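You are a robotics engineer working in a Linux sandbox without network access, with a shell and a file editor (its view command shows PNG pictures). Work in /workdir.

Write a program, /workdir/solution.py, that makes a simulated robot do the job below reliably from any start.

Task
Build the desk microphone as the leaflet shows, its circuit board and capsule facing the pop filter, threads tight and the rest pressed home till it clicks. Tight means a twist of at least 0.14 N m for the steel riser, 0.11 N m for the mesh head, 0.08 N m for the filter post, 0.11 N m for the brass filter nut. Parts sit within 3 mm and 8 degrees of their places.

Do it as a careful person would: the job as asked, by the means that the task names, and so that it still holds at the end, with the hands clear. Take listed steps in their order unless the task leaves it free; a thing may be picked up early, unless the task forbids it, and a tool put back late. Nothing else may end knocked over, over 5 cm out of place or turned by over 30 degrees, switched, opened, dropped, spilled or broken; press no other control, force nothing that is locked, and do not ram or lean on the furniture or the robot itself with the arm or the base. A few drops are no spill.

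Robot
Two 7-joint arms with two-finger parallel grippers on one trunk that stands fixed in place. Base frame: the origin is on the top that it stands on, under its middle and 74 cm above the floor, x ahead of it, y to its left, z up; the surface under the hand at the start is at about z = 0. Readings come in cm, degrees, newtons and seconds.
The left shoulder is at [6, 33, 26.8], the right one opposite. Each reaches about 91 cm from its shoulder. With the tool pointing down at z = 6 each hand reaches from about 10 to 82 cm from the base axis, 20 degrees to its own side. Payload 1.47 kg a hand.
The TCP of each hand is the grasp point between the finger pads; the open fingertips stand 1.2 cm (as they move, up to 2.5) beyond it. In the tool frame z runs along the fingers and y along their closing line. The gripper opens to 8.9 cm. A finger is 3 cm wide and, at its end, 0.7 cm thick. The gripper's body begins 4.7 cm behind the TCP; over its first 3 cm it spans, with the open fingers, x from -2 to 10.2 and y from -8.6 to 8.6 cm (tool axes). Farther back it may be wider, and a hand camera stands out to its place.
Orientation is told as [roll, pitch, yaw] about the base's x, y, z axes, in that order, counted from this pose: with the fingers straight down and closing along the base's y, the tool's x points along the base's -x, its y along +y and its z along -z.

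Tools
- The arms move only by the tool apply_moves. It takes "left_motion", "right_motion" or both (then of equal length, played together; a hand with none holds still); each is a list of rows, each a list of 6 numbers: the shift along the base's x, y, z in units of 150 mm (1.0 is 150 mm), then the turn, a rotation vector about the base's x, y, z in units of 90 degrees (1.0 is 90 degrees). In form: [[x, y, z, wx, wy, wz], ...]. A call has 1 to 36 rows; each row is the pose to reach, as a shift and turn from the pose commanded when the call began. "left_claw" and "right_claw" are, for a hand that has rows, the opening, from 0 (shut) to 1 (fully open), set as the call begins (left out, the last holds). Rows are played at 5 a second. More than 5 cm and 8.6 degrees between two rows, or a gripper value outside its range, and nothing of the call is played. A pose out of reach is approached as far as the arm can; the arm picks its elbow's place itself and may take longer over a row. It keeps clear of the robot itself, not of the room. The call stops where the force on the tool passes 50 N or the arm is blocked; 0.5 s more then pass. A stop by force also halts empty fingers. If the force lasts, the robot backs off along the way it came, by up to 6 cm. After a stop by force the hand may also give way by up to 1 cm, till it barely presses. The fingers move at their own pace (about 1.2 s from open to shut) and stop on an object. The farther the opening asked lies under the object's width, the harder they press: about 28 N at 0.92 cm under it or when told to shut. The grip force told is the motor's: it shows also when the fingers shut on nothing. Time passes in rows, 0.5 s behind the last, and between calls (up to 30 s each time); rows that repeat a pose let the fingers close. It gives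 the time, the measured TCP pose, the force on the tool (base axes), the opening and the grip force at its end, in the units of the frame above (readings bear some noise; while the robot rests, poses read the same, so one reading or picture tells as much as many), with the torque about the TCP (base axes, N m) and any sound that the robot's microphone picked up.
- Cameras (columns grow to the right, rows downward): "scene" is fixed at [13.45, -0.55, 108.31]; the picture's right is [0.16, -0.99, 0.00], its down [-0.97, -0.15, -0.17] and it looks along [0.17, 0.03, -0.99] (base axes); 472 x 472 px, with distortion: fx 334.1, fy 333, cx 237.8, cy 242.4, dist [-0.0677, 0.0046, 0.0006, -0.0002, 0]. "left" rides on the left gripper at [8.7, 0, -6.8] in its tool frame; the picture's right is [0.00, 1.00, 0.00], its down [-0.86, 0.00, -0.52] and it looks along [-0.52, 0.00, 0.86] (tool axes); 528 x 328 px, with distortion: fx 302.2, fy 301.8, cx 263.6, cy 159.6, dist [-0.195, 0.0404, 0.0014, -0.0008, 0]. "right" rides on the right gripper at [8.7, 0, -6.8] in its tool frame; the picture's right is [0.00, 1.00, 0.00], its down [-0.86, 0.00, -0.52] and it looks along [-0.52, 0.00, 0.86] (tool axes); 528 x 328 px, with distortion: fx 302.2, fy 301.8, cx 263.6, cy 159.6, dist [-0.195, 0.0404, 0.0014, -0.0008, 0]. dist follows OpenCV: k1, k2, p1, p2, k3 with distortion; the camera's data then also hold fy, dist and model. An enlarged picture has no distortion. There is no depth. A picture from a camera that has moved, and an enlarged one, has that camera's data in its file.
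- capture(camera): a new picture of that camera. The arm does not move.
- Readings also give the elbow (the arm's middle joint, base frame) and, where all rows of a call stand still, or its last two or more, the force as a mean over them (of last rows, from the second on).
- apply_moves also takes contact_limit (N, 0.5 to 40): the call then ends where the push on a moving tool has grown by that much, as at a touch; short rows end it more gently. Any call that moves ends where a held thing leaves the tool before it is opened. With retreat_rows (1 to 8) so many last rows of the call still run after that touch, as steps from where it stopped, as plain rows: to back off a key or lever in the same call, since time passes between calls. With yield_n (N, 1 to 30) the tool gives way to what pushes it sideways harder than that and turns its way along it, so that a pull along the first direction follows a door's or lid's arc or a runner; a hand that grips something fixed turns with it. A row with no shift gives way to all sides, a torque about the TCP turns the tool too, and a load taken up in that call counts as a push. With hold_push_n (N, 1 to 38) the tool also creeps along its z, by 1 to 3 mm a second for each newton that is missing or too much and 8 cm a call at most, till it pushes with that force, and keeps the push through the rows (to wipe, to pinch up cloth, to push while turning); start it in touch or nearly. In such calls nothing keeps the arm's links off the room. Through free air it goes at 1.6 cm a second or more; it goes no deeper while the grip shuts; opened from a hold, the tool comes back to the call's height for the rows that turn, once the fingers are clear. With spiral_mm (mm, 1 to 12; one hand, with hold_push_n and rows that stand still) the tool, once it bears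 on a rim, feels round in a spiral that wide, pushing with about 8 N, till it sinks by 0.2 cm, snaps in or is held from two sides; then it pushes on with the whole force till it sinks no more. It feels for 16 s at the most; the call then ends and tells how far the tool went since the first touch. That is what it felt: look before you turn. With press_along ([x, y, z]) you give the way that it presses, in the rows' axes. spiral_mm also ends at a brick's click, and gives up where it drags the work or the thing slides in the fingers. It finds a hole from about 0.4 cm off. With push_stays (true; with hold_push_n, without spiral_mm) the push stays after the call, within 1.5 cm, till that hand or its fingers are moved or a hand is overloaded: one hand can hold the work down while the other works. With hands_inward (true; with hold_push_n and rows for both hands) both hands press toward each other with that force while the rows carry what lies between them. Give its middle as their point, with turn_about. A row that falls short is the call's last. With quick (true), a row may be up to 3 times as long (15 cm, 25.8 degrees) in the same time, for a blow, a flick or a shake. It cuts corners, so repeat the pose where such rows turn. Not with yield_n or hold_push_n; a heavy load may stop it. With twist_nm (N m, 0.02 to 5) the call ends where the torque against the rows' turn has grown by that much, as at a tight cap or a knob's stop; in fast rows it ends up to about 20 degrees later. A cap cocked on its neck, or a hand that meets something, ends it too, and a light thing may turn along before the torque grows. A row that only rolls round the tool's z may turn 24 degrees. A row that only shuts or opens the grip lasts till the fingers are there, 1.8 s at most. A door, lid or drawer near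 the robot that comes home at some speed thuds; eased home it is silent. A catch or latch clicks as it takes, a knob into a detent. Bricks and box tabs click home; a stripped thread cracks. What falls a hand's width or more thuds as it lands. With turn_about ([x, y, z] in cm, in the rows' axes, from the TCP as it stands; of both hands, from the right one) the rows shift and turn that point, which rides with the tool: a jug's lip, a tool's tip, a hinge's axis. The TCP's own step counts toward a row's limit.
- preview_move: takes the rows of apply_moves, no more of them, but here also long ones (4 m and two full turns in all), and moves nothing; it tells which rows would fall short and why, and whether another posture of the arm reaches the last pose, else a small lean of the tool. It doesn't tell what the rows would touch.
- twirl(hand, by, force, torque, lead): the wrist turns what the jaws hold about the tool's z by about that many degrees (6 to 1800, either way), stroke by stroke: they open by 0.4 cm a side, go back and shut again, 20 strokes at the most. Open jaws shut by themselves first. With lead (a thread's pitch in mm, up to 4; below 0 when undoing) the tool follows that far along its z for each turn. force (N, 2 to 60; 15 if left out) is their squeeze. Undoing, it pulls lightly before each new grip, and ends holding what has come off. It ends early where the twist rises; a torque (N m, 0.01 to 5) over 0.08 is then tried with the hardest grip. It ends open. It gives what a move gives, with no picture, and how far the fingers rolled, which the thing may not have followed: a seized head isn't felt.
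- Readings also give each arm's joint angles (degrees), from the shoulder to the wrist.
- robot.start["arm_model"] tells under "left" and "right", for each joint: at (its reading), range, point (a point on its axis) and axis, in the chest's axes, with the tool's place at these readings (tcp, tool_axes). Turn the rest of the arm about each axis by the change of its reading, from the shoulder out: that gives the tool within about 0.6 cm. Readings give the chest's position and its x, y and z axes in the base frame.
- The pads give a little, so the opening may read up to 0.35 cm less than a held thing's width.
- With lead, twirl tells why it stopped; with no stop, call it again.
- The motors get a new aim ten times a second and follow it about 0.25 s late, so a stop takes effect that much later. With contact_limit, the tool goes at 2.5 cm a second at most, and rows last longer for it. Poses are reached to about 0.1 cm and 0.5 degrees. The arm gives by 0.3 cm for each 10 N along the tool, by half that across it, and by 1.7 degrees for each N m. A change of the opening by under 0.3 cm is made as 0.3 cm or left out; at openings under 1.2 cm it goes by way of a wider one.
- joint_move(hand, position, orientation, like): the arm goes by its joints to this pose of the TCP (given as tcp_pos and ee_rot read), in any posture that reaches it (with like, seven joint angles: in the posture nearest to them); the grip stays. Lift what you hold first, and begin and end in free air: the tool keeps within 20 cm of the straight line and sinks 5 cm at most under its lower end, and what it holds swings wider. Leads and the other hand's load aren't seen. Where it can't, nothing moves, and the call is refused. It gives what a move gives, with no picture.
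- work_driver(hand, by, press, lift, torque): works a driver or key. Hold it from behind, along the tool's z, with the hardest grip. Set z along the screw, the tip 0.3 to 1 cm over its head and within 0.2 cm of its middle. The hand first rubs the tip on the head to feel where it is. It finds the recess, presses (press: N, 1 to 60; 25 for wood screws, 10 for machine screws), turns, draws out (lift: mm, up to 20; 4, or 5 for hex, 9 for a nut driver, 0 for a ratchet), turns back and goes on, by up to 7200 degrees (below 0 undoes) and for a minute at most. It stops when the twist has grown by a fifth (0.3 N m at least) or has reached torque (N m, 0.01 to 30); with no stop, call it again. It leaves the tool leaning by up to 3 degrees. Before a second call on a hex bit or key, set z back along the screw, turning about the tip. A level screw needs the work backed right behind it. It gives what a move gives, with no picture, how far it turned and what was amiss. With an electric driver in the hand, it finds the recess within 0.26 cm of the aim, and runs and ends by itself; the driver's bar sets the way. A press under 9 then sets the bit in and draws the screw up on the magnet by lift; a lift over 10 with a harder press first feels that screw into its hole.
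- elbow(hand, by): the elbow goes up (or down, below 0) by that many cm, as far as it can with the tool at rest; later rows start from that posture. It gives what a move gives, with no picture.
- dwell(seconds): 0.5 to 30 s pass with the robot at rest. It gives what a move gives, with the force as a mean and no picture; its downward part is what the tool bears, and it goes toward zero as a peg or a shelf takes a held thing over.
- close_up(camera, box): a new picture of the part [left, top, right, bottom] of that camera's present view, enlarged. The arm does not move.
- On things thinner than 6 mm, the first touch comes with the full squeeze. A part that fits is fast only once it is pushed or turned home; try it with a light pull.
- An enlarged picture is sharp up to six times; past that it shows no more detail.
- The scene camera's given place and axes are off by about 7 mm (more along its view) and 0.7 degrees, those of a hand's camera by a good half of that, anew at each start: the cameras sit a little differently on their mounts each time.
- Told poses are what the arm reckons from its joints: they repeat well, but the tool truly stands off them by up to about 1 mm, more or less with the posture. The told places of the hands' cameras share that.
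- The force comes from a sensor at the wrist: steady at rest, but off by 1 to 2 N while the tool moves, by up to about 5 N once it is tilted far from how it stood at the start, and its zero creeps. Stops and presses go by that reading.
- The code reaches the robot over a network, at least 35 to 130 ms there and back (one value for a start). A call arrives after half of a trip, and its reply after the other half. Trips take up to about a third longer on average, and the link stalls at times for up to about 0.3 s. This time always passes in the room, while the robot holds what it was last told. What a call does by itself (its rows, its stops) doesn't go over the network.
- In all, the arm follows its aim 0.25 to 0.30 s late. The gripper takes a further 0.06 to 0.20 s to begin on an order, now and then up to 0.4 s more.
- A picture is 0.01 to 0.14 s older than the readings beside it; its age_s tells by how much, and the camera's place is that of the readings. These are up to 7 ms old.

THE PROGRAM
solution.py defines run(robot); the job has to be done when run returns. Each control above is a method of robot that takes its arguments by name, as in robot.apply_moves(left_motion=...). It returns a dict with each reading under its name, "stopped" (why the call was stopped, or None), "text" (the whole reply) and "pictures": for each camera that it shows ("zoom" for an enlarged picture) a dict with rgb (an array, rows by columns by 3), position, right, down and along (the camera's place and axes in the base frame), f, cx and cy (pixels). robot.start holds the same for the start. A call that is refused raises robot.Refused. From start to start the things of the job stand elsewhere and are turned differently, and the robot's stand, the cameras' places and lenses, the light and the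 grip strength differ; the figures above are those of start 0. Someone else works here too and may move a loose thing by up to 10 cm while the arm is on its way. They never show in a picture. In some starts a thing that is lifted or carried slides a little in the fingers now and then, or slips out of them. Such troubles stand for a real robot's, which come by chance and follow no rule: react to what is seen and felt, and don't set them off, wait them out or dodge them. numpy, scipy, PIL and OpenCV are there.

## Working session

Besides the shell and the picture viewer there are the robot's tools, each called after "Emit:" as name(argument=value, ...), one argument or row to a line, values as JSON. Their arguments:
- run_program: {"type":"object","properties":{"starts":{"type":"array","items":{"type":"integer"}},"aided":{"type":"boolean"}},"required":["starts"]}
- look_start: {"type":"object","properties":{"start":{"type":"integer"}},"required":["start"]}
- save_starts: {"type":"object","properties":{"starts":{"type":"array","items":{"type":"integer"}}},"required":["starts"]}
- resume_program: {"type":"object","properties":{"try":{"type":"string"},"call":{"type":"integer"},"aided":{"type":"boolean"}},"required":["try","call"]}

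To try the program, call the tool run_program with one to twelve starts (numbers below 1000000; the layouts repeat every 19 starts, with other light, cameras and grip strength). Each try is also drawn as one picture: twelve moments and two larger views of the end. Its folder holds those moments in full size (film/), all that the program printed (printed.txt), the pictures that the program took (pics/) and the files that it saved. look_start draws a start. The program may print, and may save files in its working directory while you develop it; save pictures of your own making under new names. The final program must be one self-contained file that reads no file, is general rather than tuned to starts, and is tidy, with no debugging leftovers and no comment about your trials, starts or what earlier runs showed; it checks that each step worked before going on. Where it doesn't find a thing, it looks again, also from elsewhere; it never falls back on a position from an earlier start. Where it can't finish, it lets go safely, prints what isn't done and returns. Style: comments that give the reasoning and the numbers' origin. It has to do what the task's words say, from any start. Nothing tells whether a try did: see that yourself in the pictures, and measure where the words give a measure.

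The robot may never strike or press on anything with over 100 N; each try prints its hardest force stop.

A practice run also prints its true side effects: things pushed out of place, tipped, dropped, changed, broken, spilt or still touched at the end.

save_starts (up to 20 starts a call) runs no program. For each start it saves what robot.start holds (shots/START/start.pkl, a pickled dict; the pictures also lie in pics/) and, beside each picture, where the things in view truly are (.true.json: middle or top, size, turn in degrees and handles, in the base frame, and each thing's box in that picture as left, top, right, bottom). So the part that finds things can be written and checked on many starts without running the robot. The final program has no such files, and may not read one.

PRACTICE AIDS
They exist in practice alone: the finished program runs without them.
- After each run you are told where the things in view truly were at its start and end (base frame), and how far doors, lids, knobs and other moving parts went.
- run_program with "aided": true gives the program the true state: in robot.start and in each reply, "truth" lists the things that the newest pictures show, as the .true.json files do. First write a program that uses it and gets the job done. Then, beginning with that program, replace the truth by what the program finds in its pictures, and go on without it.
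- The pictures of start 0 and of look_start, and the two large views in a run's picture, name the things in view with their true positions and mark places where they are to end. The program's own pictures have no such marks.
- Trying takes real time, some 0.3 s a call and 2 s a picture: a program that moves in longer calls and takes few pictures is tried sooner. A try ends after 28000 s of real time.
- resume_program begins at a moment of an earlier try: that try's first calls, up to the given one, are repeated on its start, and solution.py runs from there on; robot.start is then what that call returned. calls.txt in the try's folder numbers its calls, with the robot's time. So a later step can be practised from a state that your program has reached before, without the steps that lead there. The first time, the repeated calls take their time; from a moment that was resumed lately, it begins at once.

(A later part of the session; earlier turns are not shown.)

```bash
cd /workdir && grep -n "turned" runs/056_start237/log.txt; sed -n '/^\[575 /,/^\[629 /p' runs/056_start237/detail.txt | cut -c1-250; grep -n "THREADS" -A8 src/c_parts.py | head -40
```

```text
78:[273 503s]    turned riser 1071 twist 0.200
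158:[627 1109s]    turned head 813 twist 0.230
167:[698 1234s]    turned post 1097 twist 0.180
200:[965 1656s]    turned nut 2195 twist 0.160
[575 1002s] insert a r 3 {} [ 15.16 -13.73  20.33] [   0.1    0.  -141.5] F [-0.2 -0.4  4.2] tz -0.01 w 4.03 | [15.2, -13.7, 18.2] -42.0 0 
[576 1004s] build_in a r 3 {} [ 15.17 -13.8   20.34] [  -0.1    0.1 -141.5] F [ 0.   1.9 -0.2] tz -0.01 w 4.03 | [15.2, -13.8, 18.2] -42.0 0 
[577 1011s] run_down a r 26 {'hold_push_n': 3, 'twist_nm': 0.05} [ 15.12 -13.83  20.28] [-0.2  0.2 72.4] F [1.9 1.2 2.6] tz 0.0 w 4.03 | [15.2, -13.8, 18.2] 173.0 0 
[578 1012s] regrip a r 1 {'right_claw': 0.57} [ 15.14 -13.92  20.17] [-0.2  0.2 72.4] F [ 0.4  0.6 -0.4] tz -0.02 w 5.05 | [15.2, -13.7, 18.2] 173.0 0 
[579 1015s] regrip a r 11 {} [ 15.13 -13.78  20.35] [   0.1    0.2 -141.8] F [ 0.4  0.2 -0.4] tz -0.01 w 5.05 | [15.2, -13.7, 18.2] 173.0 0 
[580 1017s] regrip a r 1 {'right_claw': 0.0} [ 15.14 -13.78  20.37] [   0.     0.2 -141.8] F [ 0.6  0.1 -0.2] tz -0.01 w 4.09 | [15.2, -13.7, 18.2] 173.0 0 
[581 1020s] run_down a r 9 {'hold_push_n': 3, 'twist_nm': 0.15} [ 15.17 -13.78  20.32] [-0.1  0.  82.2] F [ 0.6  1.  -0.2] tz -0.03 w 4.09 | [15.2, -13.8, 18.2] 37.0 0 stopped in row 9 (right hand): the arm was blocked (arm near the robot
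[581 1020s] ## Setback: the right arm didn't get to where it was sent.
[582 1021s] withdraw a r 1 {'right_claw': 0.59} [ 15.17 -13.78  20.31] [-0.1  0.  82.3] F [ 0.4  0.6 -0.7] tz -0.01 w 5.27 | [15.2, -13.7, 18.2] 37.0 0 
[584 1023s] withdraw a r 7 {} [ 21.92 -13.88  36.05] [ 0.   0.  82.3] F [ 0.6  0.4 -0.5] tz 0.0 w 5.27 | [15.2, -13.7, 18.2] 37.0 0 
[585 1027s] park j r 0 {} [-22.69 -74.01  40.76] [ 0.  -0.1 55. ] F [ 0.5  0.4 -0.3] tz 0.0 w 5.27 | [15.2, -13.7, 18.2] 37.0 0 
[586 1028s] resume_on_seat a l 1 {'left_claw': 1.0} [-22.67  73.96  40.79] [ -0.2  -0.1 -55.2] F [-0.3 -0.2 -0.1] tz 0.01 w 8.87 | [15.2, -13.7, 18.2] 37.0 0 
[587 1034s] resume_on_seat j l 0 {} [ 21.99 -13.76  35.98] [   0.     0.1 -121.5] F [-0.5  0.1 -0.1] tz 0.0 w 8.87 | [15.2, -13.7, 18.2] 37.0 0 
[589 1036s] resume_on_seat a l 6 {'left_claw': 0.56} [ 15.28 -13.66  28.54] [   0.    0. -121.] F [-0.4  0.4 -0.1] tz 0.01 w 4.96 | [15.2, -13.7, 18.2] 37.0 0 
[592 1037s] take_on_seat a l 1 {} [ 15.29 -13.77  28.54] [   0.4   -0.4 -121.5] F [-0.4  0.3  0.2] tz 0.01 w 4.96 | [15.2, -13.7, 18.2] 37.0 0 
[593 1041s] take_on_seat a l 17 {'contact_limit': 5} [ 15.17 -13.61  20.31] [   0.     0.  -121.5] F [-0.6 -0.1  0.1] tz 0.0 w 4.96 | [15.2, -13.7, 18.2] 37.0 0 
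[594 1043s] take_on_seat a l 1 {'left_claw': 0.0} [ 15.21 -13.61  20.36] [   0.1   -0.1 -121.4] F [ 1.8 -2.7  0. ] tz -0.01 w 4.09 | [15.2, -13.7, 18.2] 37.0 0 
[595 1044s] resume_on_seat a l 9 {'contact_limit': 5} [ 15.22 -13.63  20.35] [   0.     0.  -121.4] F [ 0.3 -0.7  0. ] tz 0.01 w 4.09 | [15.2, -13.7, 18.2] 37.0 0 stopped in row 6 (left hand): the force on the tool changed by as much
[596 1046s] resume_on_seat a l 3 {} [ 15.21 -13.61  20.35] [   0.1   -0.1 -121.4] F [ 1.6 -2.8 -0.1] tz 0.0 w 4.09 | [15.2, -13.7, 18.2] 37.0 0 
[597 1054s] run_down a l 26 {'hold_push_n': 3, 'twist_nm': 0.05} [ 15.17 -13.77  20.3 ] [-0.4  0.4 88.9] F [ 0.9 -3.3  3.4] tz 0.01 w 4.09 | [15.2, -13.7, 18.1] -113.0 0 
[598 1055s] regrip a l 1 {'left_claw': 0.57} [ 15.16 -13.77  20.3 ] [-0.4  0.3 88.8] F [-0.7  0.   0.2] tz 0.01 w 5.08 | [15.2, -13.7, 18.1] -113.0 0 
[599 1058s] regrip a l 11 {} [ 15.18 -13.41  20.05] [   0.2   -0.2 -121.3] F [-0.3  0.3  0.2] tz 0.01 w 5.08 | [15.2, -13.7, 18.1] -113.0 0 
[600 1059s] regrip a l 1 {'left_claw': 0.0} [ 15.29 -13.46  20.08] [   0.4   -0.2 -121.1] F [ 3.  -2.1  0.2] tz 0.01 w 4.03 | [15.1, -13.7, 18.1] -112.0 0 
[601 1064s] run_down a l 20 {'hold_push_n': 3, 'twist_nm': 0.15} [ 15.22 -14.    20.07] [ 0.1 -0.1 88.3] F [-1.  -0.8  3.5] tz 0.01 w 4.03 | [15.2, -13.7, 18.1] 97.0 0 
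[602 1065s] run_down a l 3 {} [ 15.17 -14.01  20.05] [-0.2 -0.2 88.3] F [ 0.8 -0.1  3.1] tz -0.01 w 4.03 | [15.2, -13.7, 18.1] 97.0 0 
[603 1066s] regrip a l 1 {'left_claw': 0.57} [ 15.11 -13.97  19.85] [ 0.2 -0.2 88.2] F [-0.5  0.1 -0.1] tz 0.0 w 5.05 | [15.2, -13.7, 18.1] 97.0 0 
[604 1069s] regrip a l 11 {} [ 15.18 -13.71  20.2 ] [  -0.1   -0.2 -121.3] F [-0.9  0.2  0. ] tz 0.0 w 5.05 | [15.2, -13.7, 18.1] 97.0 0 
[605 1071s] regrip a l 1 {'left_claw': 0.0} [ 15.19 -13.72  20.21] [  -0.1   -0.3 -121.3] F [-0.6  0.   0.1] tz 0.0 w 4.09 | [15.2, -13.7, 18.1] 97.0 0 
[606 1074s] run_down a l 9 {'hold_push_n': 3, 'twist_nm': 0.15} [ 15.18 -13.73  20.16] [-0.2  0.2 88.5] F [ 0.6 -0.5  2.4] tz -0.01 w 4.09 | [15.2, -13.7, 18.0] -53.0 0 
[607 1074s] regrip a l 1 {'left_claw': 0.57} [ 15.17 -13.68  20.01] [-0.1 -0.3 88.5] F [-0.5  0.4  0. ] tz 0.01 w 5.08 | [15.2, -13.7, 18.0] -53.0 0 
[608 1077s] regrip a l 11 {} [ 15.14 -13.8   20.24] [   0.3    0.2 -121.3] F [-0.5  0.2  0.1] tz 0.01 w 5.08 | [15.2, -13.7, 18.0] -53.0 0 
[609 1079s] regrip a l 1 {'left_claw': 0.0} [ 15.15 -13.81  20.25] [   0.3    0.2 -121.3] F [-0.4  0.4  0.3] tz 0.01 w 4.09 | [15.2, -13.7, 18.0] -53.0 0 
[610 1081s] run_down a l 9 {'hold_push_n': 3, 'twist_nm': 0.15} [ 15.21 -13.63  20.2 ] [ 0.1  0.5 88.7] F [ 0.1 -1.6  2.4] tz 0.0 w 4.09 | [15.2, -13.7, 18.0] 157.0 0 
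[611 1082s] regrip a l 1 {'left_claw': 0.57} [ 15.17 -13.61  20.11] [ 0.1  0.5 88.7] F [-0.6  0.   0.1] tz 0.01 w 5.08 | [15.2, -13.7, 18.0] 157.0 0 
[612 1085s] regrip a l 11 {} [ 15.24 -13.7   20.11] [   0.    -0.1 -121.6] F [-0.7  0.2  0.5] tz 0.01 w 5.08 | [15.2, -13.7, 18.0] 157.0 0 
[613 1087s] regrip a l 1 {'left_claw': 0.0} [ 15.24 -13.7   20.11] [   0.    -0.1 -121.6] F [-0.7  0.1  0.7] tz -0.01 w 4.03 | [15.2, -13.7, 18.0] 157.0 0 
[614 1090s] run_down a l 9 {'hold_push_n': 3, 'twist_nm': 0.15} [ 15.16 -13.77  20.07] [-0.1  0.  88.4] F [ 0.1 -0.6  2.3] tz -0.02 w 4.03 | [15.2, -13.7, 17.9] 7.0 0 
[615 1091s] regrip a l 1 {'left_claw': 0.57} [ 15.13 -13.76  19.96] [ 0.  -0.4 88.7] F [-0.4  0.1  0. ] tz 0.01 w 5.05 | [15.2, -13.7, 17.9] 7.0 0 
[616 1094s] regrip a l 11 {} [ 15.21 -13.72  20.09] [   0.     0.1 -121.5] F [-0.7 -0.1  0.4] tz 0.0 w 5.05 | [15.2, -13.7, 17.9] 7.0 0 
[617 1096s] regrip a l 1 {'left_claw': 0.0} [ 15.21 -13.72  20.09] [   0.     0.1 -121.5] F [-0.7  0.1  0.7] tz 0.0 w 4.09 | [15.2, -13.7, 17.9] 7.0 0 
[618 1097s] run_down a l 9 {'hold_push_n': 3, 'twist_nm': 0.15} [ 15.21 -13.77  20.07] [  -0.1    0.1 -178.5] F [-0.4  0.6  0.9] tz -0.16 w 4.03 | [15.2, -13.7, 17.9] -56.0 0 stopped in row 5 (left hand): the torque grew by the amount asked; the
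[619 1098s] regrip a l 1 {'left_claw': 0.57} [ 15.21 -13.77  20.06] [  -0.1    0.1 -178. ] F [-0.6  0.3  0.3] tz 0.0 w 5.05 | [15.2, -13.7, 17.9] -56.0 0 
[620 1100s] regrip a l 7 {} [ 15.25 -13.77  20.13] [   0.     0.1 -121.3] F [-0.6  0.4  0.1] tz 0.01 w 5.05 | [15.2, -13.7, 17.9] -56.0 0 
[621 1101s] regrip a l 1 {'left_claw': 0.0} [ 15.23 -13.76  20.14] [   0.     0.1 -121.3] F [-0.8  0.7  0.6] tz 0.01 w 4.09 | [15.2, -13.8, 17.9] -56.0 0 
[622 1102s] draw_up a l 3 {} [ 15.23 -13.75  20.14] [   0.1    0.  -123.8] F [-1.1  0.6  0.3] tz 0.22 w 4.09 | [15.2, -13.7, 17.9] -58.0 0 
[623 1104s] regrip a l 1 {'left_claw': 0.57} [ 15.23 -13.76  20.14] [   0.1    0.  -124.4] F [-0.5  0.5  0.1] tz 0.01 w 5.08 | [15.2, -13.7, 17.9] -58.0 0 
[624 1105s] regrip a l 5 {} [ 15.2  -13.64  20.03] [   0.1    0.1 -121.7] F [-0.7  0.4  0.2] tz 0.0 w 5.08 | [15.2, -13.7, 17.9] -58.0 0 
[625 1107s] regrip a l 1 {'left_claw': 0.0} [ 15.22 -13.68  20.06] [   0.1    0.1 -121.7] F [0.5 0.3 0.1] tz 0.0 w 4.09 | [15.2, -13.7, 17.9] -58.0 0 
[626 1108s] draw_up a l 3 {} [ 15.24 -13.68  20.06] [   0.1    0.1 -125. ] F [ 0.  -0.1  0.3] tz 0.23 w 4.09 | [15.2, -13.7, 17.9] -61.0 0 
[627 1109s] tighten a l 1 {'left_claw': 0.57} [ 15.2  -13.68  20.04] [   0.1    0.1 -125.5] F [-0.5  0.4  0.3] tz 0.0 w 5.08 | [15.2, -13.7, 17.9] -61.0 0 
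[628 1111s] make_fast a l 4 {} [ 15.16 -13.66  24.03] [   0.1    0.1 -125.4] F [-0.6  0.6  0. ] tz 0.0 w 5.08 | [15.2, -13.7, 17.9] -61.0 0 
[630 1113s] withdraw a l 6 {} [ 21.96 -13.64  35.95] [   0.     0.1 -125.4] F [-0.9  0.5  0.1] tz 0.0 w 5.08 | [41.9, -24.8, 7.2] -74.0 0 
[631 1118s] park j l 0 {} [-22.67  73.93  40.78] [ -0.1   0.  -55. ] F [-0.4  0.3  0.3] tz 0.0 w 5.08 | [41.9, -24.8, 7.2] -74.0 0 
[632 1121s] take a r 1 {'right_claw': 1.0} [-22.71 -73.91  40.77] [ 0.  -0.1 55. ] F [ 0.6  0.6 -0.5] tz -0.01 w 8.87 | [41.9, -24.8, 7.2] -74.0 0 
[633 1124s] take j r 0 {} [ 42.02 -24.83  36.  ] [  -0.1   -0.3 -169.9] F [ 0.4  0.5 -0.6] tz -0.01 w 8.87 | [41.9, -24.8, 7.2] -74.0 0 
[637 1127s] take a r 8 {'right_claw': 0.35} [ 41.83 -24.89  19.41] [   0.2    0.2 -169.9] F [ 0.5  0.4 -0.7] tz -0.01 w 3.13 | [41.9, -24.8, 7.2] -74.0 0 
[640 1128s] take a r 2 {} [ 41.96 -24.87  19.4 ] [  -0.3   -0.3 -169.9] F [ 0.5  0.5 -1. ] tz -0.02 w 3.13 | [41.9, -24.8, 7.2] -74.0 0 
[641 1132s] take a r 14 {'contact_limit': 5} [ 41.87 -24.84  12.39] [   0.1    0.  -170.2] F [ 0.5  0.3 -0.5] tz -0.01 w 3.13 | [41.9, -24.8, 7.2] -74.0 0 
[642 1133s] take a r 1 {'right_claw': 0.0} [ 41.87 -24.84  12.38] [   0.2    0.  -170.2] F [ 0.6  0.3 -0.4] tz -0.01 w 1.4 | [41.9, -24.9, 7.2] -74.0 0 
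[644 1138s] carry a r 20 {} [23.84 -9.65 19.18] [   0.     0.2 -151.4] F [ 0.7  0.2 -1.5] tz -0.02 w 1.4 | [23.9, -9.6, 14.0] -55.0 0 
[648 1141s] aim a r 9 {'contact_limit': 5} [23.82 -9.89 15.55] [   0.2   -0.2 -151.6] F [ 0.7  0.4 -1.7] tz -0.01 w 1.4 | [23.9, -9.9, 10.4] -56.0 0 
[649 1143s] build_in d r 0 {'seconds': 0.6} [23.82 -9.88 15.57] [   0.2   -0.2 -151.6] F [ 0.6  0.4 -1.7] tz -0.01 w 1.4 | [23.9, -9.9, 10.4] -56.0 0 
[650 1145s] insert a r 13 {'contact_limit': 3} [23.91 -9.85 14.31] [   0.2   -0.1 -151.6] F [ 1.3  0.7 -3. ] tz -0.01 w 1.4 | [24.0, -9.8, 9.1] -55.0 0 stopped in row 10 (right hand): the force on the tool changed by as mu
[651 1147s] insert a r 6 {'hold_push_n': 4.5} [23.93 -9.85 14.3 ] [   0.1   -0.1 -151.6] F [-1.7  0.6  3.1] tz -0.01 w 1.4 | [24.0, -9.8, 9.1] -55.0 0 
[652 1148s] insert a r 3 {} [23.91 -9.83 14.3 ] [   0.2   -0.1 -151.7] F [ 1.2 -1.4  3. ] tz -0.01 w 1.4 | [24.0, -9.8, 9.1] -55.0 0 
[653 1149s] build_in a r 3 {} [23.9  -9.86 14.31] [   0.1    0.  -151.7] F [ 3.   2.7 -2.6] tz -0.02 w 1.4 | [24.0, -9.8, 9.1] -55.0 0 
[654 1156s] run_down a r 26 {'hold_push_n': 3, 'twist_nm': 0.05} [23.95 -9.85 14.22] [ 0.1 -0.5 58.4] F [2.  2.1 3.3] tz 0.0 w 1.4 | [24.0, -9.8, 9.1] 156.0 0 
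[655 1157s] regrip a r 1 {'right_claw': 0.27} [23.96 -9.85 14.22] [ 0.1 -0.5 58.4] F [ 0.5  0.2 -0.3] tz -0.02 w 2.39 | [24.0, -9.8, 9.1] 156.0 0 
[656 1160s] regrip a r 11 {} [23.78 -9.99 14.13] [   0.     0.2 -151.9] F [ 0.9  0.4 -0.7] tz -0.01 w 2.39 | [24.0, -9.8, 9.1] 156.0 0 
[657 1162s] regrip a r 1 {'right_claw': 0.0} [23.76 -9.95 14.13] [  -0.1    0.2 -151.9] F [-0.3  1.9 -0.6] tz -0.02 w 1.4 | [24.0, -9.8, 9.1] 156.0 0 
[658 1164s] run_down a r 9 {'hold_push_n': 3, 'twist_nm': 0.15} [24.02 -9.68 14.07] [ 0.   0.1 57.9] F [3.3 0.4 2.2] tz 0.0 w 1.4 | [24.0, -9.8, 9.0] 6.0 0 
[659 1165s] regrip a r 1 {'right_claw': 0.27} [23.92 -9.71 13.96] [ 0.3  0.4 58.4] F [ 0.6  0.4 -0.5] tz -0.01 w 2.39 | [24.0, -9.8, 9.0] 6.0 0 
[660 1168s] regrip a r 11 {} [23.88 -9.82 14.27] [  -0.3   -0.1 -151.7] F [ 1.   0.6 -0.4] tz 0.0 w 2.39 | [24.0, -9.8, 9.0] 6.0 0 
[661 1169s] regrip a r 1 {'right_claw': 0.0} [23.9  -9.86 14.27] [  -0.2   -0.1 -151.7] F [ 2.2 -1.2 -0.2] tz -0.02 w 1.4 | [24.0, -9.8, 9.0] 6.0 0 
[662 1172s] run_down a r 9 {'hold_push_n': 3, 'twist_nm': 0.15} [23.93 -9.8  14.22] [-0.4 -0.3 58. ] F [ 3.3 -0.1  1.2] tz -0.03 w 1.4 | [24.0, -9.8, 9.0] -144.0 0 
[663 1173s] regrip a r 1 {'right_claw': 0.27} [23.91 -9.81 14.04] [-0.1 -0.1 58.1] F [ 0.7  0.6 -0.9] tz 0.0 w 2.39 | [24.0, -9.8, 9.0] -144.0 0 
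[664 1176s] regrip a r 11 {} [23.83 -9.89 14.21] [  -0.1    0.  -151.6] F [ 0.9  0.4 -0.8] tz -0.02 w 2.39 | [24.0, -9.8, 9.0] -144.0 0 
[665 1177s] regrip a r 1 {'right_claw': 0.0} [23.84 -9.89 14.22] [  -0.1    0.  -151.6] F [ 1.   0.4 -0.7] tz 0.0 w 1.4 | [24.0, -9.8, 9.0] -144.0 0 
[666 1180s] run_down a r 9 {'hold_push_n': 3, 'twist_nm': 0.15} [23.97 -9.79 14.19] [ 0.  -0.3 58.4] F [-0.1  1.9  2. ] tz 0.0 w 1.4 | [24.0, -9.8, 9.0] 66.0 0 
[667 1181s] regrip a r 1 {'right_claw': 0.27} [23.96 -9.84 14.01] [ 0.  -0.2 58.4] F [ 0.7  0.5 -0.5] tz -0.01 w 2.39 | [24.0, -9.8, 9.0] 66.0 0 
[668 1184s] regrip a r 11 {} [23.95 -9.85 14.24] [  -0.2    0.1 -151.8] F [ 0.8  0.4 -0.8] tz -0.01 w 2.39 | [24.0, -9.8, 9.0] 66.0 0 
[669 1185s] regrip a r 1 {'right_claw': 0.0} [23.94 -9.84 14.24] [  -0.2    0.1 -151.8] F [ 0.5  1.  -0.7] tz -0.03 w 1.4 | [24.0, -9.8, 9.0] 66.0 0 
[670 1187s] run_down a r 9 {'hold_push_n': 3, 'twist_nm': 0.15} [23.9  -9.86 14.18] [-0.1  0.  58.4] F [1.1 1.1 3.1] tz 0.0 w 1.4 | [24.0, -9.8, 8.9] -84.0 0 
[671 1189s] regrip a r 1 {'right_claw': 0.27} [23.9  -9.85 14.17] [-0.1  0.  58.3] F [ 0.7  0.5 -0.9] tz -0.01 w 2.39 | [24.0, -9.8, 8.9] -84.0 0 
[672 1192s] regrip a r 11 {} [23.84 -9.96 13.94] [   0.1    0.4 -151.6] F [ 0.8  0.3 -0.9] tz -0.01 w 2.39 | [24.0, -9.8, 8.9] -84.0 0 
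[673 1193s] regrip a r 1 {'right_claw': 0.0} [23.83 -9.93 13.95] [   0.1    0.4 -151.6] F [ 0.1  1.6 -0.7] tz -0.01 w 1.4 | [24.0, -9.8, 8.9] -84.0 0 
[674 1195s] run_down a r 9 {'hold_push_n': 3, 'twist_nm': 0.15} [23.98 -9.73 13.9 ] [ 0.  -0.1 58.3] F [ 3.4 -1.2  3. ] tz -0.01 w 1.4 | [24.0, -9.8, 8.9] 126.0 0 
[675 1197s] regrip a r 1 {'right_claw': 0.27} [23.98 -9.74 13.9 ] [ 0.1 -0.1 58.2] F [ 1.   0.5 -0.8] tz -0.02 w 2.39 | [24.0, -9.8, 8.9] 126.0 0 
[676 1200s] regrip a r 11 {} [23.77 -9.83 13.8 ] [   0.     0.2 -151.7] F [ 0.6  0.6 -0.5] tz -0.01 w 2.39 | [24.0, -9.8, 8.9] 126.0 0 
[677 1201s] regrip a r 1 {'right_claw': 0.0} [23.81 -9.88 13.81] [   0.1    0.2 -151.7] F [ 2.3 -1.6 -0.1] tz 0.0 w 1.4 | [24.0, -9.8, 8.9] 126.0 0 
[678 1207s] run_down a r 26 {'hold_push_n': 3, 'twist_nm': 0.05} [23.98 -9.72 13.75] [-0.1  0.3 58.2] F [ 3.3 -1.3  1.3] tz 0.0 w 1.4 | [24.0, -9.8, 8.8] -24.0 0 
[679 1208s] regrip a r 1 {'right_claw': 0.27} [23.98 -9.7  13.63] [-0.1  0.3 58.2] F [ 0.7  0.3 -0.8] tz -0.01 w 2.39 | [24.0, -9.8, 8.8] -24.0 0 
[680 1211s] regrip a r 11 {} [23.86 -9.95 13.99] [   0.     0.  -151.5] F [ 1.1  0.7 -0.7] tz -0.01 w 2.39 | [24.0, -9.8, 8.8] -24.0 0 
[681 1212s] regrip a r 1 {'right_claw': 0.0} [23.85 -9.91 14.  ] [   0.     0.  -151.5] F [ 0.   2.1 -0.7] tz -0.02 w 1.4 | [24.0, -9.8, 8.8] -24.0 0 
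[682 1214s] run_down a r 27 {'hold_push_n': 3, 'twist_nm': 0.05} [23.81 -9.86 14.02] [   0.     0.  -162.3] F [ 0.5  0.7 -0.3] tz -0.07 w 1.4 | [24.0, -9.8, 8.8] -35.0 0 stopped in row 4 (right hand): the torque grew by the amount asked; th
[683 1215s] regrip a r 1 {'right_claw': 0.27} [23.81 -9.86 14.02] [   0.    0. -162.] F [ 0.8  0.5 -0.9] tz -0.01 w 2.39 | [24.0, -9.8, 8.8] -35.0 0 
[684 1216s] regrip a r 5 {} [23.95 -9.84 14.03] [   0.     0.  -151.6] F [ 1.   0.6 -0.6] tz -0.01 w 2.39 | [24.0, -9.8, 8.8] -35.0 0 
[685 1218s] regrip a r 1 {'right_claw': 0.0} [23.85 -9.85 14.04] [   0.     0.  -151.6] F [ 1.   0.2 -0.7] tz -0.01 w 1.4 | [24.0, -9.8, 8.8] -35.0 0 
< truncated lines 103-264 >
..., (-26.0, 5)]
[879 1517s] regrip a l 7 {} [23.92 -9.75 18.08] [  0.    0.1 107.7] F [-0.5  0.2 -0.6] tz 0.01 w 3.07 | [24.0, -9.8, 15.8] 160.0 0  pf [(-56.0, 0), (-26.0, 5)]
[880 1518s] regrip a l 1 {'left_claw': 0.0} [23.95 -9.74 18.08] [  0.    0.1 107.7] F [ 0.3  0.6 -0.6] tz 0.02 w 2.08 | [24.0, -9.8, 15.8] 160.0 0  pf [(-56.0, 0), (-26.0, 5)]
[881 1519s] run_down a l 4 {'hold_push_n': 3, 'twist_nm': 0.15} [24.04 -9.81 18.06] [ 0.1  0.1 48.1] F [-0.9  2.1  3.7] tz 0.04 w 2.08 | [24.0, -9.8, 15.7] 100.0 0  pf [(-56.0, 0), (-26.0, 5)]
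[882 1521s] regrip a l 1 {'left_claw': 0.34} [24.03 -9.8  18.06] [ 0.   0.1 48.1] F [-0.7  0.4 -0.2] tz 0.02 w 3.07 | [24.0, -9.8, 15.7] 100.0 0  pf [(-56.0, 0), (-26.0, 5)]
[883 1523s] regrip a l 7 {} [23.9  -9.8  17.87] [  0.    0.1 108. ] F [-0.3  0.  -0.7] tz 0.03 w 3.07 | [24.0, -9.8, 15.7] 100.0 0  pf [(-56.0, 0), (-26.0, 5)]
[884 1524s] regrip a l 1 {'left_claw': 0.0} [23.93 -9.8  17.88] [  0.    0.1 108.1] F [ 0.5  0.2 -0.1] tz 0.03 w 2.08 | [24.0, -9.8, 15.7] 100.0 0  pf [(-56.0, 0), (-26.0, 5)]
[885 1526s] run_down a l 5 {'hold_push_n': 3, 'twist_nm': 0.15} [24.01 -9.78 17.85] [-0.1  0.1 47.5] F [ 1.6 -0.5  2.5] tz 0.03 w 2.08 | [24.0, -9.8, 15.7] 39.0 0  pf [(-56.0, 0), (-26.0, 4)]
[886 1526s] regrip a l 1 {'left_claw': 0.34} [23.86 -9.7  17.64] [-0.1  0.1 48. ] F [-0.7  0.3 -0.4] tz 0.02 w 3.07 | [24.0, -9.8, 15.7] 39.0 0  pf [(-56.0, 0), (-26.0, 4)]
[887 1528s] regrip a l 7 {} [24.04 -9.78 18.09] [  0.   -0.1 107.9] F [-0.9  0.2 -0.5] tz 0.02 w 3.07 | [24.0, -9.8, 15.7] 39.0 0  pf [(-56.0, 0), (-26.0, 4)]
[888 1530s] regrip a l 1 {'left_claw': 0.0} [23.99 -9.82 17.99] [  0.1  -0.1 107.8] F [-3.1 -0.7  0. ] tz 0.0 w 1.95 | [24.0, -9.8, 15.7] 40.0 0  pf [(-56.0, 0), (-26.0, 4)]
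[889 1531s] run_down a l 4 {'hold_push_n': 3, 'twist_nm': 0.15} [24.   -9.84 17.98] [ 0.2  0.  48. ] F [-3.2  1.7  4.2] tz 0.03 w 1.95 | [24.0, -9.8, 15.7] -20.0 0  pf [(-56.0, 0), (-27.0, 4)]
[890 1533s] regrip a l 1 {'left_claw': 0.34} [24.01 -9.83 17.97] [ 0.1  0.  48. ] F [-0.7  0.1 -0.1] tz 0.02 w 3.07 | [24.0, -9.8, 15.7] -20.0 0  pf [(-56.0, 0), (-27.0, 4)]
[891 1535s] regrip a l 7 {} [23.9  -9.79 17.84] [  0.2  -0.1 108. ] F [-0.9  0.4 -0.5] tz 0.02 w 3.07 | [24.0, -9.8, 15.7] -20.0 0  pf [(-56.0, 0), (-27.0, 4)]
[892 1536s] regrip a l 1 {'left_claw': 0.0} [23.94 -9.77 17.84] [  0.1  -0.1 108.1] F [ 0.7  0.8 -0.6] tz 0.02 w 2.08 | [24.0, -9.8, 15.7] -20.0 0  pf [(-56.0, 0), (-27.0, 4)]
[893 1538s] run_down a l 5 {'hold_push_n': 3, 'twist_nm': 0.15} [24.   -9.79 17.83] [ 0.2 -0.1 47.8] F [1.7 1.  1.7] tz 0.03 w 2.08 | [23.9, -9.8, 15.7] -80.0 0  pf [(-56.0, 0), (-27.0, 3)]
[894 1539s] regrip a l 1 {'left_claw': 0.34} [23.93 -9.75 17.7 ] [ 0.2 -0.1 47.7] F [-0.8 -0.1 -0.3] tz 0.02 w 3.07 | [24.0, -9.8, 15.7] -80.0 0  pf [(-56.0, 0), (-27.0, 3)]
[895 1541s] regrip a l 7 {} [23.97 -9.82 18.03] [ -0.1   0.1 108.3] F [-0.7  0.  -0.2] tz 0.02 w 3.07 | [24.0, -9.8, 15.7] -80.0 0  pf [(-56.0, 0), (-27.0, 3)]
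[896 1542s] regrip a l 1 {'left_claw': 0.0} [23.96 -9.82 18.03] [ -0.1   0.1 108.3] F [-1.1  0.  -0.1] tz 0.03 w 2.08 | [24.0, -9.8, 15.7] -80.0 0  pf [(-56.0, 0), (-27.0, 3)]
[897 1546s] run_down a l 12 {'hold_push_n': 3, 'twist_nm': 0.05} [23.99 -9.83 18.01] [-0.1  0.1 48. ] F [-1.1  0.8  4.8] tz 0.01 w 2.08 | [24.0, -9.8, 15.7] -141.0 0  pf [(-56.0, 0), (-27.0, 3)]
[898 1548s] regrip a l 1 {'left_claw': 0.34} [23.98 -9.82 18.01] [-0.1  0.1 48. ] F [-0.6  0.  -0.4] tz 0.01 w 3.07 | [24.0, -9.8, 15.7] -141.0 0  pf [(-56.0, 0), (-27.0, 3)]
[899 1550s] regrip a l 7 {} [23.96 -9.67 17.88] [ -0.1   0.1 107.9] F [-0.8  0.1 -0.3] tz 0.02 w 3.07 | [24.0, -9.8, 15.7] -141.0 0  pf [(-56.0, 0), (-27.0, 3)]
[900 1551s] regrip a l 1 {'left_claw': 0.0} [23.92 -9.69 17.89] [ -0.1   0.1 107.9] F [-1.1  0.1  0. ] tz 0.01 w 1.95 | [24.0, -9.8, 15.7] -140.0 0  pf [(-56.0, 0), (-27.0, 3)]
[901 1555s] run_down a l 11 {'hold_push_n': 3, 'twist_nm': 0.05} [24.08 -9.72 17.85] [ 0.   0.1 48. ] F [-1.3  1.8  4.8] tz 0.02 w 1.95 | [24.0, -9.8, 15.7] 160.0 0  pf [(-56.0, 0), (-27.0, 2)]
[902 1557s] regrip a l 1 {'left_claw': 0.34} [24.07 -9.7  17.84] [ 0.   0.1 48. ] F [-0.7  0.1  0. ] tz 0.01 w 3.07 | [24.0, -9.8, 15.7] 160.0 0  pf [(-56.0, 0), (-27.0, 2)]
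[903 1559s] regrip a l 7 {} [23.91 -9.79 17.83] [  0.    0.1 108. ] F [-1.   0.  -0.5] tz 0.01 w 3.07 | [24.0, -9.8, 15.7] 160.0 0  pf [(-56.0, 0), (-27.0, 2)]
[904 1560s] regrip a l 1 {'left_claw': 0.0} [23.92 -9.79 17.83] [  0.    0.1 108. ] F [-0.8  0.2 -0.3] tz 0.02 w 2.08 | [24.0, -9.8, 15.7] 160.0 0  pf [(-56.0, 0), (-27.0, 2)]
[905 1564s] run_down a l 12 {'hold_push_n': 3, 'twist_nm': 0.05} [23.98 -9.83 17.83] [ 0.  0. 48.] F [-0.9  1.9  4. ] tz 0.03 w 2.08 | [24.0, -9.8, 15.7] 100.0 0  pf [(-56.0, 0), (-28.0, 2)]
[906 1566s] regrip a l 1 {'left_claw': 0.34} [23.97 -9.82 17.82] [-0.1  0.  48. ] F [-0.7  0.1 -0.7] tz 0.01 w 3.07 | [24.0, -9.8, 15.7] 100.0 0  pf [(-56.0, 0), (-28.0, 2)]
[907 1568s] regrip a l 7 {} [23.96 -9.73 17.81] [  0.    0.  108.1] F [-0.6  0.3 -0.6] tz 0.01 w 3.07 | [24.0, -9.8, 15.7] 100.0 0  pf [(-56.0, 0), (-28.0, 2)]
[908 1569s] regrip a l 1 {'left_claw': 0.0} [23.96 -9.73 17.81] [  0.    0.  108.1] F [-0.7  0.3 -0.4] tz 0.01 w 2.08 | [24.0, -9.8, 15.7] 100.0 0  pf [(-56.0, 0), (-28.0, 2)]
[909 1572s] run_down a l 11 {'hold_push_n': 3, 'twist_nm': 0.05} [24.04 -9.76 17.79] [ 0.  -0.1 51.8] F [1.3 1.7 2.6] tz 0.02 w 2.08 | [24.0, -9.8, 15.6] 44.0 0  pf [(-56.0, 0), (-28.0, 1)]
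[910 1573s] regrip a l 1 {'left_claw': 0.34} [23.94 -9.74 17.61] [ 0.  -0.1 51.8] F [-0.8  0.5 -0.3] tz 0.01 w 3.07 | [24.0, -9.8, 15.6] 44.0 0  pf [(-56.0, 0), (-28.0, 1)]
[911 1575s] regrip a l 7 {} [23.99 -9.81 18.  ] [  0.   -0.1 108. ] F [-0.9  0.5 -0.3] tz 0.0 w 3.07 | [24.0, -9.8, 15.6] 44.0 0  pf [(-56.0, 0), (-26.0, 1)]
[912 1577s] regrip a l 1 {'left_claw': 0.0} [23.98 -9.82 18.01] [  0.   -0.1 108. ] F [-1.1  0.   0.1] tz 0.01 w 1.92 | [24.0, -9.8, 15.6] 41.0 0  pf [(-56.0, 0), (-26.0, 1)]
[913 1578s] make_fast a l 1 {'left_claw': 0.34} [23.98 -9.81 18.  ] [  0.   -0.1 108. ] F [-0.4  0.7 -0.1] tz 0.01 w 3.07 | [24.0, -9.8, 15.6] 41.0 0  pf [(-56.0, 0), (-26.0, 1)]
[914 1580s] make_fast a l 7 {} [23.97 -9.82 24.84] [  0.   0. 108.] F [-0.3  0.  -0.5] tz 0.01 w 3.07 | [24.0, -9.8, 15.6] 41.0 0  pf [(-56.0, 0), (-26.0, 1)]
[915 1582s] filter_error a l 1 {'left_claw': 0.81} [23.98 -9.82 24.85] [  0.   -0.1 108. ] F [-0.2  0.  -0.4] tz 0.01 w 7.25 | [24.0, -9.8, 15.6] 41.0 0  pf [(-56.0, 0), (-26.0, 1)]
[919 1583s] square_filter a l 1 {'left_claw': 0.67} [23.98 -9.82 24.84] [  0.   -0.1 108. ] F [-0.4  0.  -0.6] tz 0.01 w 6.04 | [24.0, -9.8, 15.6] 41.0 0  pf [(-56.0, 0), (-26.0, 1)]
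[920 1588s] square_filter a l 8 {'contact_limit': 6} [ 23.04 -14.68  20.62] [ 0.   0.1 79.8] F [-0.5  0.3 -0.3] tz 0.01 w 6.04 | [24.0, -9.8, 15.6] 41.0 0  pf [(-56.0, 0), (-26.0, 1)]
[921 1590s] square_filter a l 1 {'left_claw': 0.0} [ 23.03 -14.69  20.64] [ 0.1  0.2 79.3] F [-0.7  0.1 -0.1] tz 0.01 w 0.56 | [24.0, -9.8, 15.6] 41.0 0  pf [(-56.0, 0), (-10.0, 1)]
[922 1591s] square_filter d l 0 {'seconds': 0.6} [ 23.03 -14.69  20.64] [ 0.   0.2 79.3] F [-0.8  0.2  0. ] tz 0.02 w 0.56 | [24.0, -9.8, 15.6] 41.0 0  pf [(-56.0, 0), (-10.0, 1)]
[923 1592s] square_filter a l 1 {'left_claw': 0.34} [ 23.03 -14.69  20.63] [ 0.   0.2 79.3] F [-0.9  0.3 -0.2] tz 0.01 w 3.01 | [24.0, -9.8, 15.6] 41.0 0  pf [(-56.0, 0), (-10.0, 1)]
[924 1595s] square_filter a l 8 {} [24.03 -9.77 24.87] [ -0.1   0.  108.3] F [-0.6  0.  -0.4] tz 0.02 w 3.01 | [24.0, -9.8, 15.6] 41.0 0  pf [(-56.0, 0), (-10.0, 1)]
[925 1598s] regrip a l 11 {} [23.86 -9.85 17.92] [ -0.1   0.  108.2] F [-0.8  0.1 -0.3] tz 0.01 w 3.01 | [24.0, -9.8, 15.6] 41.0 0  pf [(-56.0, 0), (-10.0, 1)]
[926 1599s] regrip a l 1 {'left_claw': 0.0} [23.96 -9.82 17.95] [  0.    0.  107.9] F [ 0.1  1.1 -0.3] tz 0.01 w 1.92 | [24.0, -9.8, 15.6] 41.0 0  pf [(-56.0, 0), (-10.0, 1)]
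[927 1602s] run_down a l 11 {'hold_push_n': 3, 'twist_nm': 0.05} [23.97 -9.81 17.94] [ 0.  -0.1 47.9] F [ 2.5 -0.7  0.7] tz 0.02 w 1.92 | [24.0, -9.8, 15.6] -19.0 0  pf [(-56.0, 0), (-11.0, 0)]
[928 1603s] regrip a l 1 {'left_claw': 0.34} [23.88 -9.81 17.82] [ 0.3  0.3 47.9] F [-0.6  0.5 -0.2] tz 0.01 w 3.07 | [24.0, -9.8, 15.6] -19.0 0  pf [(-56.0, 0), (-11.0, 0)]
[929 1605s] regrip a l 7 {} [23.97 -9.76 17.92] [ -0.1  -0.2 108. ] F [-0.8  0.  -0.3] tz 0.01 w 3.07 | [24.0, -9.8, 15.6] -19.0 0  pf [(-56.0, 0), (-11.0, 0)]
[930 1606s] regrip a l 1 {'left_claw': 0.0} [23.96 -9.77 17.92] [ -0.1  -0.2 108. ] F [-1.  -0.1 -0.1] tz 0.0 w 2.08 | [24.0, -9.8, 15.6] -19.0 0  pf [(-56.0, 0), (-11.0, 0)]
[931 1611s] run_down a l 12 {'hold_push_n': 3, 'twist_nm': 0.05} [24.02 -9.79 17.91] [-0.2 -0.2 50.9] F [-0.6  0.   0.2] tz -0.02 w 2.08 | [24.0, -9.8, 15.6] -76.0 0 stopped in row 11 (left hand): the torque grew by the amount asked; th pf [(-56.0, 0
[932 1612s] regrip a l 1 {'left_claw': 0.34} [24.02 -9.79 17.9 ] [-0.2 -0.2 50.9] F [-0.7  0.  -0.3] tz 0.01 w 3.07 | [24.0, -9.8, 15.6] -76.0 0  pf [(-56.0, 0), (-11.0, 0)]
[933 1614s] regrip a l 7 {} [24.   -9.81 17.9 ] [  0.    0.1 108. ] F [-0.3  0.  -0.5] tz 0.01 w 3.07 | [24.0, -9.8, 15.6] -76.0 0  pf [(-56.0, 0), (-11.0, 0)]
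[934 1616s] regrip a l 1 {'left_claw': 0.0} [23.98 -9.82 17.9 ] [  0.1   0.1 108. ] F [-1.3 -0.1 -0.2] tz 0.01 w 2.08 | [24.0, -9.8, 15.6] -76.0 0  pf [(-56.0, 0), (-11.0, 0)]
[935 1617s] draw_up a l 3 {} [23.98 -9.82 17.9 ] [  0.1   0.1 104.3] F [-1.1 -0.3 -0.3] tz 0.04 w 2.08 | [24.0, -9.8, 15.6] -80.0 0  pf [(-56.0, 0), (-11.0, 0)]
[936 1618s] draw_up a l 3 {} [23.97 -9.82 17.9 ] [  0.1   0.1 102.2] F [-1.   0.  -0.3] tz 0.04 w 2.08 | [24.0, -9.8, 15.6] -82.0 0  pf [(-56.0, 0), (-11.0, 0)]
[937 1619s] draw_up a l 3 {} [23.97 -9.82 17.9 ] [  0.1   0.1 100.2] F [-1.2 -0.1 -0.4] tz 0.04 w 2.08 | [24.0, -9.8, 15.6] -84.0 0  pf [(-56.0, 0), (-11.0, 0)]
[938 1621s] draw_up a l 3 {} [23.97 -9.82 17.9 ] [ 0.   0.1 98.3] F [-0.7 -0.2 -0.3] tz 0.04 w 2.08 | [24.0, -9.8, 15.6] -86.0 0  pf [(-56.0, 0), (-11.0, 0)]
[939 1622s] draw_up a l 3 {} [23.97 -9.82 17.9 ] [ 0.   0.  96.2] F [-0.8  0.  -0.6] tz 0.06 w 2.08 | [24.0, -9.8, 15.6] -88.0 0  pf [(-56.0, 0), (-11.0, 0)]
[940 1623s] draw_up a l 3 {} [23.97 -9.82 17.9 ] [ 0.   0.  95.2] F [-0.4 -0.2 -0.3] tz 0.05 w 2.08 | [24.0, -9.8, 15.6] -89.0 0  pf [(-56.0, 0), (-11.0, 0)]
[941 1624s] draw_up a l 3 {} [23.97 -9.82 17.9 ] [ 0.   0.  93.8] F [-0.6 -0.5  0. ] tz 0.06 w 2.08 | [24.0, -9.8, 15.6] -90.0 0  pf [(-56.0, 0), (-11.0, 0)]
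[942 1625s] draw_up a l 3 {} [23.97 -9.82 17.9 ] [ 0.   0.  92.8] F [-0.5 -0.1 -0.2] tz 0.06 w 2.08 | [24.0, -9.8, 15.6] -91.0 0  pf [(-56.0, 0), (-11.0, 0)]
[943 1627s] draw_up a l 3 {} [23.97 -9.82 17.9 ] [ 0.   0.  91.9] F [-0.7 -0.2 -0.1] tz 0.07 w 2.08 | [24.0, -9.8, 15.6] -92.0 0  pf [(-56.0, 0), (-11.0, 0)]
[944 1628s] make_fast a l 1 {'left_claw': 0.34} [23.97 -9.82 17.9 ] [ 0.   0.  91.9] F [-0.8 -0.1 -0.2] tz 0.02 w 3.07 | [24.0, -9.8, 15.6] -92.0 0  pf [(-56.0, 0), (-11.0, 0)]
[945 1630s] make_fast a l 7 {} [23.98 -9.76 24.79] [ 0.   0.1 91.9] F [-0.6 -0.4 -0.5] tz 0.01 w 3.07 | [24.0, -9.8, 15.6] -92.0 0  pf [(-56.0, 0), (-11.0, 0)]
[946 1631s] filter_error a l 1 {'left_claw': 0.81} [23.99 -9.77 24.8 ] [ 0.   0.1 91.9] F [-0.6 -0.4 -0.4] tz 0.02 w 7.19 | [24.0, -9.8, 15.6] -92.0 0  pf [(-56.0, 0), (-11.0, 0)]
[949 1634s] regrip a l 1 {'left_claw': 0.34} [23.98 -9.77 24.8 ] [ 0.   0.1 91.9] F [-0.6 -0.3 -0.6] tz 0.01 w 3.04 | [24.0, -9.8, 15.6] -92.0 0  pf [(-56.0, 0), (-11.0, 0)]
[950 1637s] regrip a l 11 {} [23.93 -9.75 17.89] [  0.1  -0.1 107.7] F [-0.6 -0.2 -0.1] tz 0.02 w 3.04 | [24.0, -9.8, 15.6] -92.0 0  pf [(-56.0, 0), (-11.0, 0)]
[951 1638s] regrip a l 1 {'left_claw': 0.0} [23.94 -9.75 17.9 ] [  0.1  -0.1 107.7] F [-0.4 -0.2  0. ] tz 0.04 w 1.95 | [24.0, -9.8, 15.6] -92.0 0  pf [(-56.0, 0), (-11.0, 0)]
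[952 1639s] run_down a l 11 {'hold_push_n': 3, 'twist_nm': 0.05} [23.94 -9.75 17.9 ] [  0.1  -0.1 106.9] F [-0.2  0.   0. ] tz -0.05 w 1.95 | [24.0, -9.8, 15.6] -94.0 0 stopped in row 2 (left hand): the torque grew by the amount asked; the pf [(-56.0
[953 1640s] regrip a l 1 {'left_claw': 0.34} [23.94 -9.75 17.89] [  0.1  -0.1 106.9] F [-0.5  0.1 -0.2] tz 0.01 w 3.07 | [24.0, -9.8, 15.6] -94.0 0  pf [(-56.0, 0), (-11.0, 0)]
[954 1642s] regrip a l 5 {} [23.94 -9.75 17.89] [  0.1  -0.1 107.9] F [-0.8  0.  -0.5] tz 0.02 w 3.07 | [24.0, -9.8, 15.6] -94.0 0  pf [(-56.0, 0), (-11.0, 0)]
[955 1643s] regrip a l 1 {'left_claw': 0.0} [23.94 -9.75 17.89] [  0.1  -0.1 107.9] F [-0.7 -0.1 -0.5] tz 0.01 w 1.92 | [24.0, -9.8, 15.6] -94.0 0  pf [(-56.0, 0), (-11.0, 0)]
[956 1644s] draw_up a l 3 {} [23.95 -9.75 17.89] [  0.1  -0.1 104.2] F [-0.6 -0.4 -0.5] tz 0.11 w 1.92 | [24.0, -9.8, 15.6] -98.0 0  pf [(-56.0, 0), (-11.0, 0)]
[957 1645s] regrip a l 1 {'left_claw': 0.34} [23.95 -9.75 17.89] [  0.1  -0.1 104.2] F [-0.6 -0.2 -0.4] tz 0.02 w 3.07 | [24.0, -9.8, 15.6] -98.0 0  pf [(-56.0, 0), (-11.0, 0)]
[958 1647s] regrip a l 5 {} [23.98 -9.78 17.99] [  0.1  -0.1 107.7] F [-0.5  0.   0.2] tz 0.01 w 3.07 | [24.0, -9.8, 15.6] -98.0 0  pf [(-56.0, 0), (-11.0, 0)]
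[959 1648s] regrip a l 1 {'left_claw': 0.0} [23.98 -9.78 17.98] [  0.1  -0.1 107.6] F [-0.6  0.   0.1] tz -0.02 w 1.95 | [24.0, -9.8, 15.6] -98.0 0  pf [(-56.0, 0), (-11.0, 0)]
[960 1650s] draw_up a l 3 {} [23.98 -9.78 17.98] [  0.1  -0.1 104. ] F [-0.5 -0.2  0. ] tz 0.09 w 1.92 | [24.0, -9.8, 15.6] -99.0 0  pf [(-56.0, 0), (-11.0, 0)]
[961 1651s] draw_up a l 3 {} [23.98 -9.78 17.98] [  0.1  -0.1 100.1] F [-0.7  0.1 -0.1] tz 0.1 w 1.92 | [24.0, -9.8, 15.6] -102.0 0  pf [(-56.0, 0), (-11.0, 0)]
[962 1652s] draw_up a l 3 {} [23.98 -9.78 17.98] [ 0.1 -0.1 96.3] F [-0.3  0.3 -0.6] tz 0.12 w 1.95 | [24.0, -9.8, 15.6] -106.0 0  pf [(-56.0, 0), (-11.0, 0)]
[963 1653s] draw_up a l 3 {} [23.99 -9.78 17.98] [ 0.  -0.1 92. ] F [-0.5  0.2 -0.2] tz 0.15 w 1.95 | [24.0, -9.8, 15.6] -109.0 0  pf [(-56.0, 0), (-11.0, 0)]
[964 1654s] draw_up a l 3 {} [23.99 -9.77 17.98] [ 0.  -0.1 90.2] F [-0.5 -0.2 -0.5] tz 0.17 w 1.95 | [24.0, -9.8, 15.6] -111.0 0  pf [(-56.0, 0), (-11.0, 0)]
[965 1656s] tighten a l 1 {'left_claw': 0.34} [23.99 -9.78 17.98] [ 0.  -0.1 89.6] F [-0.6  0.  -0.5] tz 0.01 w 3.07 | [24.0, -9.8, 15.6] -111.0 0  pf [(-56.0, 0), (-11.0, 0)]
[966 1658s] make_fast a l 7 {} [24.   -9.84 24.79] [ 0.  -0.1 89.7] F [-0.7 -0.3 -0.5] tz 0.01 w 3.07 | [24.0, -9.8, 15.6] -111.0 0  pf [(-56.0, 0), (-11.0, 0)]
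[967 1659s] filter_error a l 1 {'left_claw': 0.81} [23.97 -9.85 24.84] [ 0.  -0.1 89.6] F [-0.7 -0.3 -0.4] tz 0.01 w 7.19 | [24.0, -9.8, 15.6] -111.0 0  pf [(-56.0, 0), (-11.0, 0)]
[971 1662s] withdraw a l 5 {} [23.98 -9.76 35.97] [ 0.   0.  89.7] F [-0.6  0.3 -0.5] tz 0.01 w 7.19 | [24.0, -9.8, 15.6] -111.0 0  pf [(-56.0, 0), (-11.0, 0)]
[972 1666s] park j l 0 {} [-22.76  73.86  40.81] [ -0.1   0.2 -55. ] F [-0.8  0.  -0.2] tz 0.01 w 7.19 | [24.0, -9.8, 15.6] -111.0 0  pf [(-56.0, 0), (-11.0, 0)]
```

```bash
cd /workdir && for d in runs/05[0246]_start*; do echo "$(basename $d) $(grep -h 'turned' $d/log.txt | sed 's/.*turned \([a-z]*\) \([0-9]*\) twist/\1/' | tr '\n' ' ') $(grep -h FINAL $d/log.txt | grep -o 'frame [^;]*\|capsule [^;]*' | sed 's/\[.*\] t[0-9]*//' | tr '\n' ' ')"; done
```

```text
050_start76 riser 0.220 head 0.180 post 0.170 nut 0.180  frame  y-1 capsule  y-1 
050_start77 riser 0.230 head 0.200 post 0.180 nut 0.170  frame  y-3 capsule  y0 
050_start78 riser 0.210 head 0.190 post 0.180 nut 0.160  frame  y-1 capsule  y0 
050_start79 riser 0.260 head 0.190 post 0.180 nut 0.170  frame  y-1 capsule  y0 
050_start80 riser 0.210 head 0.180 post 0.190 nut 0.170  frame  y0 capsule  y1 
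050_start81 riser 0.210 head 0.180 post 0.170 nut 0.190  frame  y0 capsule  y0 
050_start82 riser 0.220 head 0.180 post 0.180 nut 0.160  frame  y0 capsule  y-1 
050_start83 riser 0.200 head 0.180 post 0.160 nut 0.190  frame  y-1 capsule  y-1 
050_start84 riser 0.210  frame  y23 capsule  y-11 
050_start85 riser 0.210 head 0.190 post 0.190 nut 0.210  frame  y0 capsule  y0 
050_start86 riser 0.210 head 0.180 post 0.170 nut 0.190  frame  y-1 capsule  y-1 
050_start87 riser 0.210 head 0.180 post 0.170 nut 0.160  frame  y0 capsule  y0 
052_start104 riser 0.230 head 0.180 post 0.190 nut 0.190  frame  y1 capsule  y1 
052_start105 riser 0.220 head 0.180 post 0.180 nut 0.190  frame  y1 capsule  y0 
052_start106 riser 0.200 head 0.180 post 0.170 nut 0.170  frame  y0 capsule  y0 
052_start88 riser 0.200 head 0.190 post 0.160 nut 0.170  frame  y0 capsule  y0 
052_start89 riser 0.210 head 0.190 post 0.190 nut 0.160  frame  y0 capsule  y1 
052_start90 riser 0.240 head 0.190 post 0.180 nut 0.170  frame  y-1 capsule  y-1 
052_start91 riser 0.200 head 0.190 post 0.180 nut 0.190  frame  y0 capsule  y0 
052_start92 riser 0.200 head 0.190 post 0.180 nut 0.200  frame  y0 capsule  y0 
052_start93 riser 0.210 head 0.190 post 0.180 nut 0.160  frame  y0 capsule  y0 
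052_start94 riser 0.220 head 0.180 post 0.180 nut 0.180  frame  y0 capsule  y0 
052_start98 riser 0.220 head 0.190 post 0.160 nut 0.170  frame  y-1 capsule  y-1 
052_start99 riser 0.250 head 0.190 post 0.190 nut 0.220  frame  y0 capsule  y1 
054_start212 riser 0.200 head 0.190 post 0.180 nut 0.160  frame  y1 capsule  y-1 
054_start213 riser 0.210 head 0.180 post 0.170 nut 0.170  frame  y1 capsule  y0 
054_start214 riser 0.210 head 0.190 post 0.180 nut 0.160  frame  y-1 capsule  y0 
054_start215 riser 0.230  frame  y-1 capsule  y74 
054_start216 riser 0.200 head 0.190 post 0.160 nut 0.160  frame  y0 capsule  y0 
054_start217 riser 0.230 head 0.180 post 0.170 nut 0.160  frame  y1 capsule  y-1 
054_start218 riser 0.210 head 0.190 post 0.170 nut 0.170  frame  y-2 capsule  y-1 
054_start219 riser 0.200 head 0.190 post 0.180 nut 0.160  frame  y-1 capsule  y0 
054_start220 riser 0.210 head 0.180 post 0.180 nut 0.160  frame  y-1 capsule  y-1 
054_start221 riser 0.240 head 0.180 post 0.180 nut 0.170  frame  y-2 capsule  y0 
054_start222 riser 0.210 head 0.180 post 0.190 nut 0.190  frame  y1 capsule  y0 
054_start223 riser 0.210 head 0.190 post 0.160 nut 0.160  frame  y0 capsule  y0 
056_start234 riser 0.220 head 0.200 post 0.170 nut 0.230  frame  y1 capsule  y0 
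056_start236 riser 0.230 head 0.190 post 0.190 nut 0.160  frame  y0 capsule  y0 
056_start237 riser 0.200 head 0.230 post 0.180 nut 0.160  frame  y-5 capsule  y-4 
056_start238 riser 0.220 head 0.180 post 0.190 nut 0.180  frame  y0 capsule  y0 
056_start239 riser 0.210 head 0.180 post 0.170 nut 0.180  frame  y-2 capsule  y-2 
056_start243 riser 0.240 head 0.190 post 0.200 nut 0.160  frame  y0 capsule  y0 
056_start245 riser 0.220 head 0.180 post 0.160 nut 0.160  frame  y0 capsule  y0 
056_start246 riser 0.200 head 0.190 post 0.180 nut 0.160  frame  y-1 capsule  y-2 
056_start247 riser 0.230 head 0.210 post 0.160 nut 0.180  frame  y-1 capsule  y0 
056_start249 riser 0.220 head 0.210 post 0.180 nut 0.190  frame  y0 capsule  y0 
056_start250 riser 0.210 head 0.180 post 0.180 nut 0.160  frame  y-1 capsule  y0 
056_start251 riser 0.200 head 0.210 post 0.170 nut 0.190  frame  y-1 capsule  y-1 
```

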